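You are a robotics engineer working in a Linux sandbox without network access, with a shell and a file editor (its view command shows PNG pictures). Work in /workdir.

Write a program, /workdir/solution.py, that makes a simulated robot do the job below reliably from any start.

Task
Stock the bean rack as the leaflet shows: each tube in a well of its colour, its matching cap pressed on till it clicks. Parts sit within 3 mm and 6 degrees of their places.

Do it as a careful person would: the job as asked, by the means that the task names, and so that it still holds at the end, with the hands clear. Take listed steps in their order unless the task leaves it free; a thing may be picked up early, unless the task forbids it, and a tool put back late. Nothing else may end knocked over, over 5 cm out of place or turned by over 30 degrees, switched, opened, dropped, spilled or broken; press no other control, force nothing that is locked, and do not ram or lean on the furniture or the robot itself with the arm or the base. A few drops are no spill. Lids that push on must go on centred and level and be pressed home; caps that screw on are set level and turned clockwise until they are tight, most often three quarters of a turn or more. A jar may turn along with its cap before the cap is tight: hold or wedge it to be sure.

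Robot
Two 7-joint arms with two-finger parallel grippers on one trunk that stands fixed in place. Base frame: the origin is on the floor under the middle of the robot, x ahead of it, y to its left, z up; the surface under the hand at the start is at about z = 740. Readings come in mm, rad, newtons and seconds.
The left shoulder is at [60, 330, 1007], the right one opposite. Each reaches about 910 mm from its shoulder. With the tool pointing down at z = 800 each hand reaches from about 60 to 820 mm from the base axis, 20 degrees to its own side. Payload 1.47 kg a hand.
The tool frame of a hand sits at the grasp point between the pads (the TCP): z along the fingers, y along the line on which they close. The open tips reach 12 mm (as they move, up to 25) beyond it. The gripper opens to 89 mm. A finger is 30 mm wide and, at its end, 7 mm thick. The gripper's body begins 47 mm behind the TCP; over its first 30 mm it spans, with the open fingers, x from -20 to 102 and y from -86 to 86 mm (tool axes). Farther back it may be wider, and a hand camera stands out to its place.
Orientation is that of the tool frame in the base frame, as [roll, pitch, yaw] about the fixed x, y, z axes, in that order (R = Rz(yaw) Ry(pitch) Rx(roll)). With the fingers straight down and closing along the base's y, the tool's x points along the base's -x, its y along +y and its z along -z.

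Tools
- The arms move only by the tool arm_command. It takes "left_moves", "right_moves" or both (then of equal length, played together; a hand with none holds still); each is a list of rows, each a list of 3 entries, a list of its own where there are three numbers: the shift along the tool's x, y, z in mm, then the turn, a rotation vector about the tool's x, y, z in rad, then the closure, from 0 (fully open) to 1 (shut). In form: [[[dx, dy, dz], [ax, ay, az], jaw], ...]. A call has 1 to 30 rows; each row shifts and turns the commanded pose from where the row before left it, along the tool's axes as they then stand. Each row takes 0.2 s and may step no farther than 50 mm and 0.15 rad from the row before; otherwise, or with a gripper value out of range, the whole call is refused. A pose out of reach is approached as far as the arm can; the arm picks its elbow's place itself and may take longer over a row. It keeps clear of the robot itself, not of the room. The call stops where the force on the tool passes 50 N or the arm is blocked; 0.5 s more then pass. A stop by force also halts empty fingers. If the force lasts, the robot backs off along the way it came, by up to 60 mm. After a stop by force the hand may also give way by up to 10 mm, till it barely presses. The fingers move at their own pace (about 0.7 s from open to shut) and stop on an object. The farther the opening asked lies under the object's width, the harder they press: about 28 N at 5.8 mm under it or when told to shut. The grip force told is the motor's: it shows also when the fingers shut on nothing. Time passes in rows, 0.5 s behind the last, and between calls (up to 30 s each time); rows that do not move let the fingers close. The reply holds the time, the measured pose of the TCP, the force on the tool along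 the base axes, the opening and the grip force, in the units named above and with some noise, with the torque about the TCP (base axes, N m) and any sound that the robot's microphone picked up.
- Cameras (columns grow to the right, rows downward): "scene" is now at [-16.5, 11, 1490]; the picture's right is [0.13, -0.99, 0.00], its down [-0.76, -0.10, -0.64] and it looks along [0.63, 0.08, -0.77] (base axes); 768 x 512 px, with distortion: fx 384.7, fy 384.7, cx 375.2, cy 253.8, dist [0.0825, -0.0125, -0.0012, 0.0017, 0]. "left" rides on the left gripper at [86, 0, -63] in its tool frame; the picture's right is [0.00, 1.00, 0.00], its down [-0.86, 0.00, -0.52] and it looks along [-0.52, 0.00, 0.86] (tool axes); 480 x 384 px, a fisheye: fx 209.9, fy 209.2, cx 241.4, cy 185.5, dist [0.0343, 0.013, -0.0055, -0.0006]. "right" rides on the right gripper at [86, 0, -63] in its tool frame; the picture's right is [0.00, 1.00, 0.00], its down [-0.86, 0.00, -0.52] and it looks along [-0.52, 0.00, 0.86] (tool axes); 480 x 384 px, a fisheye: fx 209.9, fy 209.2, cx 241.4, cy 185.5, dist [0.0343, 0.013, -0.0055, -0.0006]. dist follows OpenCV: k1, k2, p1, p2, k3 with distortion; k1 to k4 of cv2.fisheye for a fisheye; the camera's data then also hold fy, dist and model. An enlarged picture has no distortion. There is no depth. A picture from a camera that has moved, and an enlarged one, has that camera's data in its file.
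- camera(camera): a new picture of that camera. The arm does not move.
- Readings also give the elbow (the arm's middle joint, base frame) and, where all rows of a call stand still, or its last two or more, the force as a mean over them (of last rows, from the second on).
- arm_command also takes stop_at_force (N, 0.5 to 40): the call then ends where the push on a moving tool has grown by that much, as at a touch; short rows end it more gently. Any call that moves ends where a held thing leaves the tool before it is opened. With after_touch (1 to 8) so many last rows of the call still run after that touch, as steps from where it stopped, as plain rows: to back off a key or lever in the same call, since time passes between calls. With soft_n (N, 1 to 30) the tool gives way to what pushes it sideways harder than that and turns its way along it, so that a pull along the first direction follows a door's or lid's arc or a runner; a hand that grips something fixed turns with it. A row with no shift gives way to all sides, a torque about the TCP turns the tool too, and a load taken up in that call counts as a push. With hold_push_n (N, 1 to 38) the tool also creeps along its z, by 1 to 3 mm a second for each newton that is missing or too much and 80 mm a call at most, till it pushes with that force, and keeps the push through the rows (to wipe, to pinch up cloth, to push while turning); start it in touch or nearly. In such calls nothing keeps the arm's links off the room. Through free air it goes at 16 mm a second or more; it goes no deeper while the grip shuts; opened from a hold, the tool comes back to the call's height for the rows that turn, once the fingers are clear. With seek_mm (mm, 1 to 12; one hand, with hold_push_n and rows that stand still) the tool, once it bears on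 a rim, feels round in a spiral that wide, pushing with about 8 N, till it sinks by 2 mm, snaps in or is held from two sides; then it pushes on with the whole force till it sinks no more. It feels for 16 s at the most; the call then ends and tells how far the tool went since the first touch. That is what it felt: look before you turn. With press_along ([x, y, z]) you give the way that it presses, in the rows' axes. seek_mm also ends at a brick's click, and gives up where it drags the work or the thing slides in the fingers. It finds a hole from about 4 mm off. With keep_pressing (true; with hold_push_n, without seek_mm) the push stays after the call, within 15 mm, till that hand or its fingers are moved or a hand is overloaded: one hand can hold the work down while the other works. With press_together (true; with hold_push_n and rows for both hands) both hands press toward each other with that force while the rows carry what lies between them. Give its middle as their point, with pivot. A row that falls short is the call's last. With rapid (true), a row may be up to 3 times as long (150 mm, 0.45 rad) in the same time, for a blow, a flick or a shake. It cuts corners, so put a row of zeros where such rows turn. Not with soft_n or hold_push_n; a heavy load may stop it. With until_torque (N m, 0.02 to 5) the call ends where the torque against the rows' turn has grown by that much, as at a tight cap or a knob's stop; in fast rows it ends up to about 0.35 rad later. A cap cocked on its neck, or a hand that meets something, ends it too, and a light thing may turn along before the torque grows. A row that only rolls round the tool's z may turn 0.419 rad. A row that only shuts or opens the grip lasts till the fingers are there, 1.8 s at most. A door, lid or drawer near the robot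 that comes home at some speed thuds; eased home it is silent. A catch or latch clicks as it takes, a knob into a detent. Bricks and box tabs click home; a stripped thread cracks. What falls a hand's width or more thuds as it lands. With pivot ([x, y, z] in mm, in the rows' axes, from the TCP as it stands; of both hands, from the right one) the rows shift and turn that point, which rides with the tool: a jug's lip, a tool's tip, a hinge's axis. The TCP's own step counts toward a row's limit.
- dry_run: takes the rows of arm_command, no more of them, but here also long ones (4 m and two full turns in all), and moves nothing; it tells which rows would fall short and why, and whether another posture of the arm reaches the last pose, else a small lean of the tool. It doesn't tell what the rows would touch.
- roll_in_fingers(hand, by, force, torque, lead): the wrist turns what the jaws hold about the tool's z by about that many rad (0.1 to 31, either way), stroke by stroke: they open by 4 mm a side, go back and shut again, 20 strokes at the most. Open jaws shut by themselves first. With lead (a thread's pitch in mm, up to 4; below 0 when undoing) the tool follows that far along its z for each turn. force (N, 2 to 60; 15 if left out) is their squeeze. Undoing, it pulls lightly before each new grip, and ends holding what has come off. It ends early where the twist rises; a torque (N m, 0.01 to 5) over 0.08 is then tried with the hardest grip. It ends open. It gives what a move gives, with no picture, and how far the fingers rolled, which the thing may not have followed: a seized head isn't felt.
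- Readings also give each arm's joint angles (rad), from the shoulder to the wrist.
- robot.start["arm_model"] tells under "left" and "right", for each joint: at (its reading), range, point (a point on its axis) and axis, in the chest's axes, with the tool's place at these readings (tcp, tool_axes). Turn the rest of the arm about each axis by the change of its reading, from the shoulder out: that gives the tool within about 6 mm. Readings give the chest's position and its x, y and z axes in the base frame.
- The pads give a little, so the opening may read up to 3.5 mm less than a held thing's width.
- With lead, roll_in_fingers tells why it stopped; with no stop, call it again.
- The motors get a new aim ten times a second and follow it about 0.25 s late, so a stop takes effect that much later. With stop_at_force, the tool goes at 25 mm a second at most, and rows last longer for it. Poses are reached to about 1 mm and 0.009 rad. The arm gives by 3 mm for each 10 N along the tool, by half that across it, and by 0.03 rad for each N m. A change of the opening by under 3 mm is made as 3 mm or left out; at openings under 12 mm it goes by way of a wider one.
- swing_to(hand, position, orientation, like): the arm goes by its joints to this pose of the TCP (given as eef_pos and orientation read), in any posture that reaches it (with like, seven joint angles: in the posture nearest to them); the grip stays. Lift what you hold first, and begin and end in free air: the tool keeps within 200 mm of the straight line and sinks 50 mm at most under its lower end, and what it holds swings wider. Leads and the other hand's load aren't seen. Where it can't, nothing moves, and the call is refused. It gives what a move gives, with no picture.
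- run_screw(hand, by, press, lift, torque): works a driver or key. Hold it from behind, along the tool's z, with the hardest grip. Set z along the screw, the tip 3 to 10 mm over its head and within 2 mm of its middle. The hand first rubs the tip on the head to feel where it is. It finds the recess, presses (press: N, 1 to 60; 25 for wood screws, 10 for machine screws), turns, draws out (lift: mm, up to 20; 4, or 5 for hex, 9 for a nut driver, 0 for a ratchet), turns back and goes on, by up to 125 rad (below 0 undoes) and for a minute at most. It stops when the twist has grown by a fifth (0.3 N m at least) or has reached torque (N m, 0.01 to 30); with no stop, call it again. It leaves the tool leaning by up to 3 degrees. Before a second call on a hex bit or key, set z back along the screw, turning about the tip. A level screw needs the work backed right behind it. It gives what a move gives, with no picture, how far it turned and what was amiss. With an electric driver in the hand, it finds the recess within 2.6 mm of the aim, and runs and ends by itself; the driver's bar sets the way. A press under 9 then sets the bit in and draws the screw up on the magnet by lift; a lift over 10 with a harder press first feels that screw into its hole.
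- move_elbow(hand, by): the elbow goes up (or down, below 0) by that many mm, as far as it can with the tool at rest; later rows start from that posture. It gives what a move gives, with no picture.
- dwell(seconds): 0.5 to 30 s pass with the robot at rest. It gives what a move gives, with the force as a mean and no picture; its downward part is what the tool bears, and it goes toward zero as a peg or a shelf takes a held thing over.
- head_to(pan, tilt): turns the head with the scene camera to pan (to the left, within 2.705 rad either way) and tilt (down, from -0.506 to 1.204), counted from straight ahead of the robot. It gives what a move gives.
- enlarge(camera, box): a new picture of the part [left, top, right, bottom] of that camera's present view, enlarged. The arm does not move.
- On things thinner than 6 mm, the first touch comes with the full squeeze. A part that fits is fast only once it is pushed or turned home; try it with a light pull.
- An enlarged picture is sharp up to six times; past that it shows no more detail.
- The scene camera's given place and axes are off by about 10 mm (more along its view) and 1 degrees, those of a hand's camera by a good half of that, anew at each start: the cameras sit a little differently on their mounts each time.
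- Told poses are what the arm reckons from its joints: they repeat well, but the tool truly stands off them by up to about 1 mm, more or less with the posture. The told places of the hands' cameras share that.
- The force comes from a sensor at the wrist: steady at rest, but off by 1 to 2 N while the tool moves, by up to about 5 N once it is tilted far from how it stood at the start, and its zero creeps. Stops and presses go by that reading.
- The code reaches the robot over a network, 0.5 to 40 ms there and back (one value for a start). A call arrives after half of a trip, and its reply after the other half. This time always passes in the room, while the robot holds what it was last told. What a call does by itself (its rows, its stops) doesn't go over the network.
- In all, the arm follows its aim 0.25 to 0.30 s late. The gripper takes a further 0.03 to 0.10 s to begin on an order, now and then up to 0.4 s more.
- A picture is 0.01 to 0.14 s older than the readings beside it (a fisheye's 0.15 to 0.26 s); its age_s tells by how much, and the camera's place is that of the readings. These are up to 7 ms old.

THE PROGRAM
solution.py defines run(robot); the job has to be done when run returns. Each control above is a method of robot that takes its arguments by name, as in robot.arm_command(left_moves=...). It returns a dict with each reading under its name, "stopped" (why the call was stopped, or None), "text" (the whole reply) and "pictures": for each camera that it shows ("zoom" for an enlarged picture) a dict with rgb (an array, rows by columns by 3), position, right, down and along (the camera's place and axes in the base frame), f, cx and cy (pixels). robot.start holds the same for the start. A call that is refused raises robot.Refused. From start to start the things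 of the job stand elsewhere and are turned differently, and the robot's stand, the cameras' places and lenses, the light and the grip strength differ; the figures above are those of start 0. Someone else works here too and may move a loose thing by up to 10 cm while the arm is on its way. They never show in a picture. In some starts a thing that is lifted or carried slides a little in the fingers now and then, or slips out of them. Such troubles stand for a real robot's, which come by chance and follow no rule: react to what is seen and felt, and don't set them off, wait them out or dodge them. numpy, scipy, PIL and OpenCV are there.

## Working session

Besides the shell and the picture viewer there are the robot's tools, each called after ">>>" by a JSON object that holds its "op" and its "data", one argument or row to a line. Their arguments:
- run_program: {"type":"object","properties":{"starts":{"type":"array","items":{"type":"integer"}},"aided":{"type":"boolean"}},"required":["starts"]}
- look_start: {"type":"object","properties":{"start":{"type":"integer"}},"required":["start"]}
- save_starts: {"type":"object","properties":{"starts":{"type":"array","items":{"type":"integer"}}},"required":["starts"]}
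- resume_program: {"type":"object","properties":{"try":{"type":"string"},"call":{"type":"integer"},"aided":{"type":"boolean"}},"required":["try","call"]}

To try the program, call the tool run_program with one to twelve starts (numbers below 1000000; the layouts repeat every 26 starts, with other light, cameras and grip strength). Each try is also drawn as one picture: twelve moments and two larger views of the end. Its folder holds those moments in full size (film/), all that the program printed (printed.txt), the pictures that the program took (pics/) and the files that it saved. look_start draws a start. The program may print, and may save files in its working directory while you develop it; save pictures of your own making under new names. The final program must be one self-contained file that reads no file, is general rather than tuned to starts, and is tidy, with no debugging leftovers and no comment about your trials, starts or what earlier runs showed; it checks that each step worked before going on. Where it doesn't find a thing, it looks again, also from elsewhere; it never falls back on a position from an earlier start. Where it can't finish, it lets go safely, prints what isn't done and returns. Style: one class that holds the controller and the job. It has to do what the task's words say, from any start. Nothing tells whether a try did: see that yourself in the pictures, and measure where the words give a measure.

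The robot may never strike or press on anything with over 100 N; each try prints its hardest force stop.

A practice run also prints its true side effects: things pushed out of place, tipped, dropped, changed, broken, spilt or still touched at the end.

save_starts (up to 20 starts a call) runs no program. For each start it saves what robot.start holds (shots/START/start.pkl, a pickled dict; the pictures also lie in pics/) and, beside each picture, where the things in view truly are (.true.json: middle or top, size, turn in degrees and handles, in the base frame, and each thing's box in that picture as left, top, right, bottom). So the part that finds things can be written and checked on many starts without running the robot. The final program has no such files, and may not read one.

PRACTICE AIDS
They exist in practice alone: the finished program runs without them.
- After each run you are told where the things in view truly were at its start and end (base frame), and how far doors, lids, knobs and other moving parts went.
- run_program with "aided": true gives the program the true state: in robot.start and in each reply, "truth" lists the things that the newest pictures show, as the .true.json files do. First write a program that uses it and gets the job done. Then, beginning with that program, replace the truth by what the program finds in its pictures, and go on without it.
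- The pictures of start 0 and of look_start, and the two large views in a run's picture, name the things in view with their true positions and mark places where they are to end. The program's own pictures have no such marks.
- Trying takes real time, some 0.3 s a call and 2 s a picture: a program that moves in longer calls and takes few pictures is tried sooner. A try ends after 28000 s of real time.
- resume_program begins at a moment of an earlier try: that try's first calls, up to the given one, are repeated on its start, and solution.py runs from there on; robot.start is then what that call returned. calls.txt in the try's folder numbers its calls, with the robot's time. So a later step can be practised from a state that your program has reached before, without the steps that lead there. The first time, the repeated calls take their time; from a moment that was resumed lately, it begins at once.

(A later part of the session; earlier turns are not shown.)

```bash
cd /workdir/dev; cat src/10_camera.py src/20_scene.py
```

```text
    # ------------------------------------------------------------------ pictures

    def told_camera(self, camera):
        if camera in SIDE:
            position, axes = self.pose(camera)
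            return position + axes @ CAMERA_AT, axes @ CAMERA_AXES
        lens = self.lenses[camera]
        return lens["position"], np.column_stack([lens["right"], lens["down"], lens["along"]])

    def true_camera(self, camera, told):
        """A camera's place and axes, with the error of its mount taken out."""
        position, axes = told
        return position + axes @ self.mount[camera][:3], axes @ turn(self.mount[camera][3:])

    def lens_box(self, camera, low, high):
        """The box of the distorted picture whose enlargement covers these undistorted directions."""
        lens = self.lenses[camera]
        grid = np.stack(np.meshgrid(*np.linspace(low, high, 7).T), axis=-1).reshape(-1, 2)
        matrix = np.array([[lens["f"], 0, lens["cx"]], [0, lens["fy"], lens["cy"]], [0, 0, 1]])
        if lens["model"] == "fisheye":
            pixels = cv2.fisheye.distortPoints(grid[None], matrix, lens["dist"])
        else:
            rays = np.column_stack([grid, np.ones(len(grid))])
            pixels = cv2.projectPoints(rays, np.zeros(3), np.zeros(3), matrix, lens["dist"])[0]
        u, v = np.moveaxis(pixels.reshape(7, 7, 2), 2, 0)
        size = np.array(lens["rgb"].shape[1::-1])
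        first = np.clip([u[:, 0].max() - 2, v[0].max() - 2], 0, size - 12)
        last = np.clip([u[:, -1].min() + 2, v[-1].min() + 2], first + 12, size)
        return [float(edge) for edge in (*first, *last)]

    def look(self, camera, points, tiles=(1, 1)):
        """An undistorted view that shows the points, pieced together from enlarged pictures."""
        position, axes = self.true_camera(camera, self.told_camera(camera))
        seen = (points - position) @ axes
        directions = np.clip(seen[:, :2] / np.maximum(seen[:, 2:], 1.0), [-1.3, -1.1], [1.3, 1.1])
        low, high = directions.min(axis=0), directions.max(axis=0)
        step = (high - low) / tiles
        pictures = []
        for index in np.ndindex(*tiles):
            box = self.lens_box(camera, low + step * index, low + step * index + step)
            pictures.append(self.call("enlarge", camera=camera, box=box)["pictures"]["zoom"])
        picture = pictures[0] if len(pictures) == 1 else self.stitch(pictures, low, high)
        return self.make_view(camera, picture)

    @staticmethod
    def stitch(pictures, low, high):
        """Blend enlarged pictures of one camera, which share their axes, into one."""
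        f = np.median([picture["f"] for picture in pictures])
        size = tuple(int(extent) + 2 for extent in (high - low) * f)
        centre = -low * f
        total, weights = np.zeros((*size[::-1], 3), np.float32), np.zeros(size[::-1], np.float32)
        for picture in pictures:
            scale = f / picture["f"]
            shift = centre - scale * np.array([picture["cx"], picture["cy"]])
            warp = np.column_stack([np.eye(2) * scale, shift])
            rows, columns = (np.minimum(np.arange(n), np.arange(n)[::-1]) for n in picture["rgb"].shape[:2])
            weight = cv2.warpAffine(np.minimum.outer(rows, columns).astype(np.float32), warp, size)
            total += weight[..., None] * cv2.warpAffine(picture["rgb"], warp, size, borderMode=cv2.BORDER_REPLICATE)
            weights += weight
        rgb = np.where(weights[..., None] > 0, total / np.maximum(weights, 1e-6)[..., None], np.nan)
        return dict(pictures[-1], rgb=rgb, f=f, cx=centre[0], cy=centre[1])

    def make_view(self, camera, picture):
        """A view balanced in colour and brightness on the table's wood, as this camera first saw it."""
        rgb = picture["rgb"].astype(np.float32)
        if camera not in self.gains:
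            pixels = rgb[::4, ::4].reshape(-1, 3)
            warmth = (pixels[:, 0] - pixels[:, 2]) / (pixels[:, 0] + pixels[:, 2] + 1)
            wood = pixels[(np.abs(warmth - 0.34) < 0.14) & (pixels[:, 1] > 0.62 * pixels[:, 0])]
            self.gains[camera] = 130 * WOOD_RGB / np.median(wood, axis=0)
        told = picture["position"], np.column_stack([picture["right"], picture["down"], picture["along"]])
        return Record(camera=camera, told=told, f=picture["f"], centre=np.array([picture["cx"], picture["cy"]]),
                      rgb=(rgb * self.gains[camera]).astype(np.float32), maps={})

    def eye(self, view):
        return self.true_camera(view.camera, view.told)[0]

    def project(self, view, points):
        position, axes = self.true_camera(view.camera, view.told)
        seen = (points - position) @ axes
        return seen[..., :2] / np.maximum(seen[..., 2:], 1e-3) * view.f + view.centre

    def shows(self, view, point):
        """Whether a point and what lies within 20 mm of it are in a view."""
        pixels = self.project(view, point + np.vstack([np.eye(3), -np.eye(3)]) * 20)
        return bool(np.isfinite(sample(view.rgb, pixels)).all())

    def rays(self, view, pixels):
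        axes = self.true_camera(view.camera, view.told)[1]
        flat = (np.asarray(pixels, float) - view.centre) / view.f
        return unit(np.concatenate([flat, np.ones_like(flat[..., :1])], axis=-1) @ axes.T)

    def at_height(self, view, pixels, z):
        eye, rays = self.eye(view), self.rays(view, pixels)
        return eye + rays * (z - eye[2]) / np.minimum(rays[..., 2:], -1e-3)

    def pixels_per_mm(self, view, point):
        position, axes = self.true_camera(view.camera, view.told)
        return view.f / max((point - position) @ axes[:, 2], 20.0)

    def cue(self, view, look):
        """How much each pixel has a certain look, from -1 to 1."""
        if look not in view.maps:
            view.maps[look] = np.clip(self.raw_cue(view, look), -1, 1).astype(np.float32)
        return view.maps[look]

    def raw_cue(self, view, look):
        red, green, blue = cv2.split(cv2.GaussianBlur(view.rgb, (0, 0), 0.6))
        light = (red + green + blue) / 3
        warmth = (red - blue) / (red + blue + 8)
        if look == "red":
            return ((red - green - np.abs(green - blue)) / (red + 25) - 0.34) / 0.2
        if look == "green":
            return ((green - np.maximum(red, blue)) / (green + 20) - 0.03) / 0.2
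        if look == "blue":
            return ((blue - np.maximum(red, green)) / (blue + 20) - 0.13) / 0.2
        if look == "ring":
            return np.max([self.cue(view, colour) for colour in COLOURS], axis=0)
        if look == "amber":
            return np.minimum((warmth - 0.5) / 0.1, -self.cue(view, "red"))
        if look == "board":
            return np.minimum((green / (red + 1) - 0.805) / 0.03, (warmth - 0.17) / 0.04)
        if look == "grey":
            return np.minimum((0.19 - warmth) / 0.08, -self.cue(view, "ring"))
        if look == "shade":
            return -np.log((light + 10) / 110) / 2
        if look == "label":
            return np.minimum((0.25 - warmth) / 0.08, np.minimum((light - 70) / 25, -self.cue(view, "ring")))
        if look == "black":
            return np.minimum((0.25 - warmth) / 0.1, (85 - light) / 25)
        size = int(45 * self.pixels_per_mm(view, self.at_height(view, np.array(light.shape[::-1]) / 2, TABLE_Z))) | 1
        around = cv2.morphologyEx(cv2.blur(np.nan_to_num(light), (5, 5)), cv2.MORPH_CLOSE, np.ones((size, size)))
        return (0.68 - light / (around + 1)) / 0.15

    def covered(self, view, bodies):
        """The mask of pixels that show any of the convex bodies, each given by its corners."""
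        mask = np.zeros(view.rgb.shape[:2], np.uint8)
        position, axes = self.true_camera(view.camera, view.told)
        for corners in bodies:
            corners = corners[(corners - position) @ axes[:, 2] > 15]
            if len(corners) > 2:
                cv2.fillConvexPoly(mask, cv2.convexHull(self.project(view, corners).round().astype(np.int32)), 1)
        return mask > 0

    # ------------------------------------------------------------------ fitting outlines to edges

    def trace(self, view, points, tangents, outwards, look, reach):
        """Seek the edge beside each outline point, up to reach mm away, where a look ends.

        Returns the points, the normal of the plane through the eye and the edge, each point's distance
        to that plane and whether an edge was there."""
        normals = unit(np.cross(points - self.eye(view), tangents))
        normals *= np.sign(np.sum(normals * outwards, axis=1, keepdims=True))
        step = max(0.5 / self.pixels_per_mm(view, points.mean(axis=0)), reach / 40)
        offsets = np.arange(-round(reach / step) - 5, round(reach / step) + 6) * step
        pixels = self.project(view, points[:, None] + normals[:, None] * offsets[:, None])
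        profile = sample(self.cue(view, "shade" if look == "any" else look), pixels)
        drop = np.nan_to_num(profile[:, :-8] - profile[:, 8:])
        drop = np.abs(drop) if look == "any" else drop
        rows, peak = np.arange(len(points)), np.argmax(drop * (1 - 0.3 * (offsets[4:-4] / reach) ** 2), axis=1)
        found = (drop[rows, peak] > (0.07 if look in ("shade", "any") else 0.6)) & (peak > 0) & (peak < drop.shape[1] - 1)
        window = peak[:, None] + np.arange(9)
        colours = np.nan_to_num(sample(view.rgb, pixels[rows[:, None], window]))
        slope = np.einsum("nkc,nc->nk", np.diff(colours, axis=1), colours[:, -1] - colours[:, 0])
        slope = np.maximum(slope - 0.25 * slope.max(axis=1, keepdims=True), 0) + 1e-9
        return points, normals, np.sum(slope * (offsets[window[:, 1:]] - step / 2), axis=1) / slope.sum(axis=1), found

    def fit(self, views, outline_of, origin, axes, slack, reaches, slack_axes=np.eye(3)):
        """Move a body's frame till its outline lies on the edges in the views.

        outline_of(origin, axes, eye) gives the pieces of the outline; slack is the expected error of the
        first guess (three shifts, three turns). Also returns the share of the outline on an edge in each view."""
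        first_origin, first_axes, shares = origin, axes, []
        basis = np.kron(np.eye(2), slack_axes)
        stiffness = basis / np.square(slack) @ basis.T
        for reach in reaches:
            traces = [(index, self.trace(view, *piece, reach)) for index, view in enumerate(views)
                      for piece in outline_of(origin, axes, self.eye(view))]
            owners = np.concatenate([np.full(len(trace[0]), index) for index, trace in traces])
            points, normals, misses, found = (np.concatenate(column) for column in zip(*(t for _, t in traces)))
            jacobian = np.hstack([normals, np.cross(points - origin, normals)])
            moved = np.concatenate([origin - first_origin, Rotation.from_matrix(axes @ first_axes.T).as_rotvec()])
            trust = found * np.array([1.0 if view.camera in SIDE else 0.15 for view in views])[owners]
            change = np.zeros(6)
            for scale in (reach, reach / 2, reach / 4, reach / 4):
                weights = trust / (1 + ((misses - jacobian @ change) / scale) ** 2) ** 2 / (0.3 + scale) ** 2
                change = np.linalg.solve((jacobian.T * weights) @ jacobian + stiffness,
                                         (jacobian.T * weights) @ misses - stiffness @ moved)
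            origin, axes = origin + change[:3], turn(change[3:]) @ axes
            on_edge = found & (np.abs(misses - jacobian @ change) < 0.55 * reach)
            shares = np.bincount(owners, on_edge) / np.bincount(owners)
        return origin, axes, shares
    # ------------------------------------------------------------------ the rack, the leaflet and the table

    def on_rack(self, points):
        return self.rack.origin + np.asarray(points) @ self.rack.axes.T

    @staticmethod
    def ring_outline(origin, axes, _eye):
        radial = np.tile(circle(32), (2 * len(RINGED_WELLS), 1))
        centres = np.repeat(WELLS[list(RINGED_WELLS)], 64, axis=0)
        radii = np.tile(np.repeat(RING_RADII, 32), len(RINGED_WELLS))[:, None]
        outwards = radial * np.sign(radii - np.mean(RING_RADII))
        points = origin + (centres + radii * radial) @ axes.T
        return [(points, np.cross(UP, radial) @ axes.T, outwards @ axes.T, "ring")]

    def ring_match(self, view, origins, yaws):
        """How well the pattern of rings, at each origin and yaw, matches the colours in a view."""
        scale = self.pixels_per_mm(view, origins.mean(axis=0))
        colourful = cv2.GaussianBlur((self.cue(view, "ring") > 0).astype(np.float32), (0, 0), 2 * scale)
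        spots = WELLS[list(RINGED_WELLS), None] + np.vstack([circle(10) * np.mean(RING_RADII), circle(2) * 3])
        points = origins[:, None, None] + np.einsum("nij,wkj->nwki", turn(np.outer(yaws, UP)), spots)
        values = np.nan_to_num(sample(colourful, self.project(view, points)))
        return np.sqrt(np.maximum(values[..., :10].mean(axis=2) - values[..., 10:].mean(axis=2), 0)).mean(axis=1)

    def best_ring_pose(self, view, origins, yaws):
        """Climb from the best of the given rack poses to the best match near them."""
        for spread in (6.0, 4.0, 2.5, 1.5, 0.0):
            match = self.ring_match(view, origins, yaws)
            best = np.repeat(np.argsort(-match)[:20], 40)
            noise = self.random.normal(size=(len(best), 3)) * spread
            origins, yaws = origins[best] + noise * [1, 1, 0], yaws[best] + noise[:, 2] / 70
        return origins[0], turn(UP * yaws[0])

    def find_rack(self, view):
        """Seek the rack anywhere in a view; its rings' colours are read the first time."""
        _, _, stats, centres = cv2.connectedComponentsWithStats((self.cue(view, "ring") > 0).astype(np.uint8))
        spots = self.at_height(view, centres[1:][stats[1:, cv2.CC_STAT_AREA] > 40], TABLE_Z + HIGH_TIER)
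        yaws = np.arange(0, 2 * np.pi, 0.06)
        wells = np.einsum("nij,wj->wni", turn(np.outer(yaws, UP)), WELLS[list(RINGED_WELLS)] * [1, 1, 0] + UP * HIGH_TIER)
        origins = (spots[:, None, None] - wells).reshape(-1, 3)
        if not len(origins):
            raise RuntimeError("no rack in view")
        origin, axes = self.best_ring_pose(view, origins, np.resize(yaws, len(origins)))
        origin, axes, shares = self.fit([view], self.ring_outline, origin, axes, [9, 9, 0.1, 1e-4, 1e-4, 0.1], (3, 2))
        if shares[0] < 0.25:
            raise RuntimeError("no rack in view")
        colours = self.rack.colours if self.rack else {}
        self.rack = Record(origin=origin, axes=axes, colours=colours)
        for well in set(RINGED_WELLS) - set(colours):
            pixels = self.project(view, self.on_rack(WELLS[well] + circle(40) * np.mean(RING_RADII)))
            colours[well] = max(COLOURS, key=lambda colour: np.sum(sample(self.cue(view, colour), pixels) > 0))

    def rings_seen(self, view):
        """The middles of the rings in the told frame of the view's camera, or None if they do not show."""
        yaw = np.arctan2(self.rack.axes[1, 0], self.rack.axes[0, 0])
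        noise = self.random.normal(size=(1500, 3))
        origin, axes = self.best_ring_pose(view, self.rack.origin + noise * [18, 18, 0], yaw + noise[:, 2] * 0.04)
        slack = [30, 30, 30, 0.05, 0.05, 0.08]
        origin, axes, shares = self.fit([view], self.ring_outline, origin, axes, slack, (5, 3, 2, 1.2, 1.0))
        if shares[0] < 0.45:
            return None
        position, camera_axes = self.true_camera(view.camera, view.told)
        return (origin + WELLS[list(RINGED_WELLS)] @ axes.T - position) @ camera_axes

    def calibrate(self, views):
        """Find the rack's pose and the mounts' errors that make all these views of the rack agree."""
        sightings = [(view, rings) for view in views if (rings := self.rings_seen(view)) is not None]
        cameras = sorted({view.camera for view, _ in sightings})
        expected = np.array([6.0, 6.0, 8.0, 0.012, 0.012, 0.012])

        def misfit(values):
            self.rack.origin, self.rack.axes = np.append(values[:2], TABLE_Z), turn(UP * values[2])
            self.mount.update(zip(cameras, values[3:].reshape(-1, 6) * expected))
            terms = [values[3:] * 0.7]
            for view, rings in sightings:
                position, axes = self.true_camera(view.camera, view.told)
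                terms.append((position + rings @ axes.T - self.on_rack(WELLS[list(RINGED_WELLS)])).ravel())
            return np.concatenate(terms)

        yaw = np.arctan2(self.rack.axes[1, 0], self.rack.axes[0, 0])
        guess = np.concatenate([self.rack.origin[:2], [yaw], *(self.mount[camera] / expected for camera in cameras)])
        misses = misfit(least_squares(misfit, guess, loss="soft_l1", x_scale="jac").x)[6 * len(cameras):]
        if len(sightings) < len(views) - 1 or np.sqrt(np.mean(misses ** 2)) > 1.2:
            raise RuntimeError("the views of the rack do not agree")
        return np.sqrt(np.mean(misses ** 2))

    def find_leaflet(self, view):
        """The leaflet is the pale four-sided sheet that stands on the table."""
        pale = ((self.cue(view, "grey") > 0) & (view.rgb.mean(axis=2) > 125)).astype(np.uint8)
        contours, _ = cv2.findContours(cv2.morphologyEx(pale, cv2.MORPH_CLOSE, np.ones((5, 5))),
                                       cv2.RETR_EXTERNAL, cv2.CHAIN_APPROX_SIMPLE)
        for contour in sorted(contours, key=cv2.contourArea, reverse=True)[:5]:
            hull = cv2.convexHull(contour).astype(np.float32)
            if len(hull) < 4:
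                continue
            quad = cv2.approxPolyN(hull, 4).reshape(4, 2)
            quad = quad[np.argsort(quad[:, 1])]
            top, foot = (pair[np.argsort(pair[:, 0])] for pair in (quad[:2], quad[2:]))
            foot = self.at_height(view, foot, TABLE_Z + 2)
            along, width = unit(foot[1] - foot[0]), np.linalg.norm(foot[1] - foot[0])
            rays, eye = self.rays(view, top), self.eye(view)
            sheets = []
            for lean in np.radians(np.arange(0, 40, 0.5)):
                normal = turn(-along * lean) @ np.cross(along, UP)
                corners = eye + rays * ((foot[0] - eye) @ normal / (rays @ normal))[:, None]
                sheets.append((abs(np.linalg.norm(corners[1] - corners[0]) - width), normal, corners))
            miss, normal, corners = min(sheets, key=lambda sheet: sheet[0])
            filled = cv2.contourArea(contour) / cv2.contourArea(cv2.convexHull(quad))
            if miss < 15 and filled > 0.75 and 250 < width < 600 and foot[:, 0].min() > WORK_AREA[0, 0]:
                self.leaflet = Record(corners=np.vstack([foot, corners]), along=along, normal=normal)
                return
        raise RuntimeError("no leaflet in view")

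    def plan_view(self, view, image, z):
        """An image of the view as it would look from above at height z: 2 mm a pixel, x down the rows."""
        x, y = np.meshgrid(np.arange(0, 1200, 2.0), np.arange(-1000, 1000, 2.0), indexing="ij")
        return sample(image, self.project(view, np.stack([x, y, np.full_like(x, z)], axis=-1)))

    @staticmethod
    def from_plan(cells):
        return np.asarray(cells, float)[..., ::-1] * 2 + [0, -1000]

    def map_boards(self, views):
        """Find the two square boards that the parts came on, and the wooden collars on them."""
        top, size = TABLE_Z + BOARD_HEIGHT, int(BOARD_SIZE / 2)
        votes = np.nan_to_num([self.plan_view(view, self.cue(view, "board"), top) for view in views], nan=-1)
        votes = np.sort(votes, axis=0)[-2:].mean(axis=0).astype(np.float32)
        self.boards, inside = [], np.zeros(votes.shape, np.uint8)
        rows, middle, squares = slice(200, 450), int(self.rack.origin[1] + 1000) // 2, []
        for degrees in range(-45, 45):
            kernel = np.zeros((size * 3 // 2 + 1,) * 2, np.float32)
            box = cv2.boxPoints(((0, 0), (size, size), degrees))
            cv2.fillConvexPoly(kernel, np.round(16 * (box + len(kernel) // 2)).astype(np.int32), 1, shift=4)
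            match = cv2.filter2D(votes, -1, kernel / kernel.sum())[rows]
            for side, columns in enumerate((slice(middle - 240, middle), slice(middle, middle + 240))):
                _, best, _, cell = cv2.minMaxLoc(match[:, columns])
                squares.append((side, best, box + cell + [columns.start, rows.start]))
        for side in (0, 1):
            _, best, box = max((square for square in squares if square[0] == side), key=lambda square: square[1])
            if best > -0.2:
                self.boards.append(self.from_plan(box))
                cv2.fillConvexPoly(inside, box.astype(np.int32), 1)
        radius = 2 * np.hypot(*np.mgrid[-14:15, -14:15])
        rim, beside = np.abs(radius - 19) < 1.3, (np.abs(radius - 14.5) < 1.3) | (np.abs(radius - 23.5) < 1.3)
        kernel = (beside / beside.sum() - rim / rim.sum()).astype(np.float32)
        response = 0
        for view in views:
            shade = self.plan_view(view, self.cue(view, "shade"), top + COLLAR_HEIGHT)
            shade = np.nan_to_num(shade - cv2.blur(np.nan_to_num(shade), (15, 15)))
            response = response + cv2.filter2D(np.clip(shade, -0.08, 0.08), -1, kernel) / len(views)
        peaks = (response == cv2.dilate(response, np.ones((17, 17)))) & (response > 0.017) & (inside > 0)
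        self.collars = list(self.from_plan(np.argwhere(peaks)[:, ::-1]))
        return response, peaks

    def map_bare_table(self, view):
        """For each spot of the plan, how far the table's wood lies bare around it."""
        red, green, blue = cv2.split(cv2.GaussianBlur(self.plan_view(view, view.rgb, TABLE_Z), (0, 0), 1.5))
        wood = (np.abs(green - 0.745 * red) < 0.07 * red) & (np.abs(blue - 0.5 * red) < 0.11 * red) & (green > 62)
        self.bare_table = 2 * cv2.distanceTransform(np.pad(wood, 1).astype(np.uint8), cv2.DIST_L2, 5)[1:-1, 1:-1]
```

```bash
cd /workdir/dev; cat src/30_parts.py
```

```text
    # ------------------------------------------------------------------ the parts

    @staticmethod
    def posed(part, base, axis):
        return Record(kind=part.kind, colour=part.colour, base=np.array(base, float), axis=unit(axis))

    def within(self, part, origin, axes):
        """A part's pose in the frame with this origin and these axes."""
        return self.posed(part, (part.base - origin) @ axes, part.axis @ axes)

    def out_of(self, part, origin, axes):
        """The pose in the base frame of a part that is given in the frame with this origin and these axes."""
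        return self.posed(part, origin + axes @ part.base, axes @ part.axis)

    def stocked_parts(self):
        return [self.out_of(part, self.rack.origin, self.rack.axes) for part in self.stocked.values()]

    @staticmethod
    def name(part):
        return f"{part.colour} {part.kind}" if part.colour else part.kind

    @staticmethod
    def mark_middle(part):
        return part.base + part.axis * np.mean(SHAPES[part.kind].mark[:2])

    @staticmethod
    def hull_points(part, margin=0.0):
        rim = circle(12) @ frame_along(part.axis).T
        return np.vstack([part.base + part.axis * height + rim * (radius + margin)
                          for start, end, radius in SHAPES[part.kind].solid for height in (start - margin, end + margin)])

    @staticmethod
    def lowest_z(kind, bases, axes):
        slant = np.sqrt(np.maximum(1 - axes[..., 2] ** 2, 0))
        return bases[..., 2] + np.min([axes[..., 2] * height - slant * radius
                                       for start, end, radius in SHAPES[kind].solid for height in (start, end)], axis=0)

    @staticmethod
    def distance_to(part, points):
        """How far points lie outside a part."""
        along = (points - part.base) @ part.axis
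        across = np.linalg.norm(points - part.base - along[..., None] * part.axis, axis=-1)
        return np.min([np.hypot(np.maximum(across - radius, 0), along - np.clip(along, start, end))
                       for start, end, radius in SHAPES[part.kind].solid], axis=0)

    @staticmethod
    def outline(part, base, axis, eye):
        """The edges of a part that an eye sees, in pieces: points, tangents, outward directions and look."""
        start, end, radius = SHAPES[part.kind].mark
        height = (eye - base) @ axis
        towards = eye - base - axis * height
        distance = max(np.linalg.norm(towards), 1e-6)
        limit = np.arccos(min(radius / distance, 1.0))
        near, far = circle(24, -0.92 * limit, 1.84 * limit), circle(24, limit, 2 * (np.pi - limit))

        def rim(arc, level, size, outwards, look):
            return arc * size + UP * level, np.cross(UP, arc), np.broadcast_to(outwards, arc.shape), look

        def flanks(low, first, high, last, look):
            grazing = np.arccos(np.clip((first + (last - first) * (height - low) / (high - low)) / distance, -1, 1))
            sides, shares = np.repeat(circle(2, -2 * grazing, 4 * grazing), 8, axis=0), np.tile(np.linspace(0.1, 0.9, 8), 2)
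            line = sides * (last - first) + UP * (high - low)
            return sides * first + UP * low + line * shares[:, None], line, sides, look

        look = part.colour or "label"
        if part.kind == "funnel":
            pieces = [flanks(*cone[:4], "any") for cone in SHAPES["funnel"].skin[1:3]]
            if height - end > 0.25 * distance:
                pieces.append(rim(circle(64), end, radius, circle(64), "shade"))
            else:
                pieces += [rim(near, end, 25.0, UP, "any"), rim(far if height < 0 else near, 0.0, 15.0, far, "any")]
        else:
            pieces = [flanks(start, radius, end, radius, look)]
            for level, outwards in ((start, -UP), (end, UP)):
                if part.kind == "cap" and (height - level) * outwards[2] > 0:
                    pieces += [rim(far, level, radius, far, look), rim(near, level, radius, -near, "shade")]
                else:
                    pieces.append(rim(near, level, radius, outwards, look))
        frame = np.array([towards / distance, np.cross(axis, towards / distance), axis])
        return [(base + points @ frame, tangents @ frame, outwards @ frame, look) for points, tangents, outwards, look in pieces]

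    def measure(self, part, views, slack, reaches, slack_axes=np.eye(3)):
        """Refine a part's pose on its edges. The result's shares tell how much of it each view shows."""
        middle = np.mean(SHAPES[part.kind].mark[:2])
        origin, axes, shares = self.fit(
            views, lambda origin, frame, eye: self.outline(part, origin - frame[:, 2] * middle, frame[:, 2], eye),
            self.mark_middle(part), frame_along(part.axis), slack, reaches, slack_axes)
        measured = self.posed(part, origin - axes[:, 2] * middle, axes[:, 2])
        measured.shares = shares
        return measured

    def at_rest(self, part, views):
        """Measure a loose part; one that stands or lies flat is put exactly on the table or the board."""
        part = self.measure(part, views, [3, 3, 3, 0.15, 0.15, 0.15], (3, 2, 2))
        level = np.array([*unit(part.axis[:2]), 0.0])
        for axis, limit in ((UP, 0.14), (-UP, 0.14), (level, 0.06)):
            base = self.mark_middle(part) - axis * np.mean(SHAPES[part.kind].mark[:2])
            gaps = TABLE_Z + np.array([0.0, BOARD_HEIGHT]) - self.lowest_z(part.kind, base, axis)
            if angle_between(part.axis, axis) < limit and np.abs(gaps).min() < 4:
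                flat = self.posed(part, base + UP * gaps[np.argmin(np.abs(gaps))], axis)
                return self.measure(flat, views, [3, 3, 1e-3, 1e-5, 1e-5, 0.1], (2, 2))
        return part

    @staticmethod
    def skin_points(kind):
        """Patches of a part's surface, by look: their places, normals, areas and weights in its own frame."""
        patches = {}
        for start, first, end, last, look, weight in SHAPES[kind].skin:
            length = np.hypot(end - start, last - first)
            count = int(np.ceil(length / (12 if look == "dark" else 6.5)))
            for row in range(count):
                share = (row + 0.5) / count
                radius = first + share * (last - first)
                rim = circle(int(np.clip(radius, 5, 18)), row)
                normals = (rim * (end - start) + UP * (first - last)) / length
                area = np.full(len(rim), 2 * np.pi * radius / len(rim) * length / count)
                places = rim * radius + UP * (start + share * (end - start))
                patches.setdefault(look, []).append(np.column_stack([places, normals, area * weight]))
        return {look: np.vstack(rows) for look, rows in patches.items()}

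    def evidence(self, part, skin, bases, axes, views):
        """For each pose and view, the area that looks as the part would, less the area that does not,
        and the most that this could be."""
        frames = frame_along(axes).transpose(0, 2, 1)
        score, most = np.zeros((2, len(bases), len(views)))
        for look, patches in skin.items():
            points, normals = bases[:, None] + patches[:, :3] @ frames, patches[:, 3:6] @ frames
            for index, view in enumerate(views):
                sight = unit(self.eye(view) - points)
                facing = np.maximum(np.einsum("npi,npi->np", sight, normals), 0)
                weights = facing * patches[:, 6]
                if look == "mirror":
                    weights = weights * (2 * facing * normals[..., 2] - sight[..., 2] > 0.15)
                cue = self.free_cue(view, {"own": part.colour, "mirror": "grey"}.get(look, look))
                values = sample(cue, self.project(view, points))
                score[:, index] += np.nansum(values * weights, axis=1)
                most[:, index] += np.sum(np.abs(weights) * np.isfinite(values), axis=1)
        return score, most

    def free_cue(self, view, look):
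        """A cue, slightly blurred, that says nothing where the known things of that look are."""
        if ("free", look) not in view.maps:
            cue = self.cue(view, look).copy()
            stocked = self.stocked_parts()
            known = [self.hull_points(part, 2.0) for part in stocked
                     if part.kind == "cap" and part.colour == look or look not in COLOURS]
            if look in COLOURS:
                band = np.vstack([circle(12) * 17 + UP * height for height in SHAPES["tube"].mark[:2]])
                known += [part.base + band for part in stocked if (part.kind, part.colour) == ("tube", look)]
                known += [self.on_rack(WELLS[well] + circle(16) * 24)
                          for well, colour in self.rack.colours.items() if colour == look]
            elif look != "amber":
                known += [self.leaflet.corners, self.rack_corners()]
            mask = self.covered(view, known)
            cue[mask] = np.minimum(cue[mask], -0.15)
            view.maps["free", look] = cv2.GaussianBlur(cue, (0, 0), 1.0)
        return view.maps["free", look]

    def rack_corners(self):
        return self.on_rack([[*(RACK_HALF + 2) * signs, z] for signs in product((-1, 1), repeat=2) for z in (0, HIGH_TIER)])

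    def sightings(self, views, look):
        """Places over the table where blobs of one look in two views meet."""
        blobs = []
        for view in views:
            mask = cv2.morphologyEx((self.free_cue(view, look) > 0).astype(np.uint8), cv2.MORPH_OPEN, np.ones((2, 2)))
            _, _, stats, centres = cv2.connectedComponentsWithStats(mask)
            scales = np.array([self.pixels_per_mm(view, spot) for spot in self.at_height(view, centres, TABLE_Z + 30)])
            areas = stats[:, cv2.CC_STAT_AREA] / scales ** 2
            blobs.append((self.eye(view), self.rays(view, centres[(areas > 35) & (areas < 5000)])))
        places = []
        for (eye_a, rays_a), (eye_b, rays_b) in combinations(blobs, 2):
            for ray_a, ray_b in product(rays_a, rays_b):
                ranges = np.linalg.lstsq(np.column_stack([ray_a, -ray_b]), eye_b - eye_a, rcond=None)[0]
                near_a, near_b = eye_a + ray_a * ranges[0], eye_b + ray_b * ranges[1]
                place = (near_a + near_b) / 2
                if np.all(place > WORK_AREA[0] - 5) and np.all(place < WORK_AREA[-1]) and self.leaflet_distance(place) > 5:
                    places.append((np.linalg.norm(near_a - near_b), place))
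        return [place for miss, place in sorted(places, key=lambda entry: entry[0]) if miss < 22]

    def best_pose(self, part, place, views):
        """Let a swarm of poses around a place climb to the one that the views support best."""
        skin, middle, count = self.skin_points(part.kind), np.mean(SHAPES[part.kind].mark[:2]), 120

        def worth(middles, axes):
            bases = middles - axes * middle
            sunk = np.maximum(TABLE_Z - 2 - self.lowest_z(part.kind, bases, axes), 0)
            return self.evidence(part, skin, bases, axes, views)[0].sum(axis=1) - 40 * sunk

        axes = unit(self.random.normal(size=(count, 3)) + 0.4 * UP)
        axes[:15] = UP
        axes[15:55, 2] = 0
        middles, axes = place + self.random.normal(size=(count, 3)) * 3, unit(axes)
        middles[:15, 2] += np.linspace(-8, 16, 15)
        if part.kind == "funnel":
            middles += axes * self.random.uniform(0, 30, (count, 1))
        middles[:, 2] += np.maximum(TABLE_Z - self.lowest_z(part.kind, middles - axes * middle, axes), 0)
        scores = worth(middles, axes)
        for spread in np.geomspace(6, 0.8, 16):
            new_middles = middles + self.random.normal(size=middles.shape) * spread * self.random.random((len(axes), 1))
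            new_axes = unit(axes + self.random.normal(size=axes.shape) * spread / 25 * self.random.random((len(axes), 1)))
            new_scores = worth(new_middles, new_axes)
            better = new_scores > scores
            middles[better], axes[better], scores[better] = new_middles[better], new_axes[better], new_scores[better]
            order = np.argsort(-scores)
            order = np.concatenate([order[:len(order) * 3 // 4], order[:len(order) // 6]])
            middles, axes, scores = middles[order], axes[order], scores[order]
        return self.posed(part, middles[0] - axes[0] * middle, axes[0]), scores[0]

    def rated(self, part, views):
        """Measure a guess, and rate it by the area that looks right (score) and by its edges (support)."""
        part = self.at_rest(part, views)
        part.score = self.evidence(part, self.skin_points(part.kind), part.base[None], part.axis[None], views)[0].sum()
        part.support = np.sort(part.shares)[-2:].mean()
        return part

    def part_at(self, kinds, colour, place, views):
        """The part that best explains what the views show at a place, or None."""
        part, score = max((self.best_pose(Record(kind=kind, colour=colour), place, views) for kind in kinds),
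                          key=lambda entry: entry[1])
        if score < 100:
            return None
        axes = [part.axis] + [UP] * bool(part.axis[2] > 0.85)
        if part.kind == "cap":
            axes = [part.axis * np.sign(part.axis[2] + 1e-9), UP, *unit(UP + 0.5 * circle(5))]
        middle = np.mean(SHAPES[part.kind].mark[:2])
        guesses = [self.posed(part, self.mark_middle(part) - axis * middle, axis) for axis in axes]
        part = max((self.rated(guess, views) for guess in guesses), key=lambda guess: guess.shares.sum())
        return part if part.support > 0.45 and part.score > 100 else None

    def find_parts(self, views):
        """Update the list of loose parts: follow the known ones that the views cover, and seek new ones."""
        unseen = [part for part in self.loose if sum(self.shows(view, self.mark_middle(part)) for view in views) < 2]
        followed = [self.rated(part, views) for part in self.loose if not any(part is other for other in unseen)]
        found = [part for part in followed if part.shares.max() > 0.55 and part.support > 0.3]
        for look, kinds in [(colour, ("tube", "cap")) for colour in COLOURS] + [("label", ("mister",)), ("grey", ("funnel",))]:
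            tried = []
            for place in self.sightings(views, look):
                sure = [part for part in found + unseen if part.support > 0.6]
                if (all(self.distance_to(part, place) > 4 for part in sure)
                        and all(np.linalg.norm(place - other) > 14 for other in tried)):
                    tried.append(place)
                    found += filter(None, [self.part_at(kinds, look if look in COLOURS else None, place, views)])
        self.loose = []
        for part in sorted(found, key=lambda part: -part.score * part.support) + unseen:
            core = part.base + np.outer(np.linspace(0.15, 0.85, 5) * SHAPES[part.kind].height, part.axis)
            twins = sum(self.name(other) == self.name(part) for other in self.loose + self.stocked_parts())
            if (all(self.distance_to(other, core).min() > 5 for other in self.loose)
                    and twins < max(list(self.rack.colours.values()).count(part.colour), 1)):
                self.loose.append(part)
```

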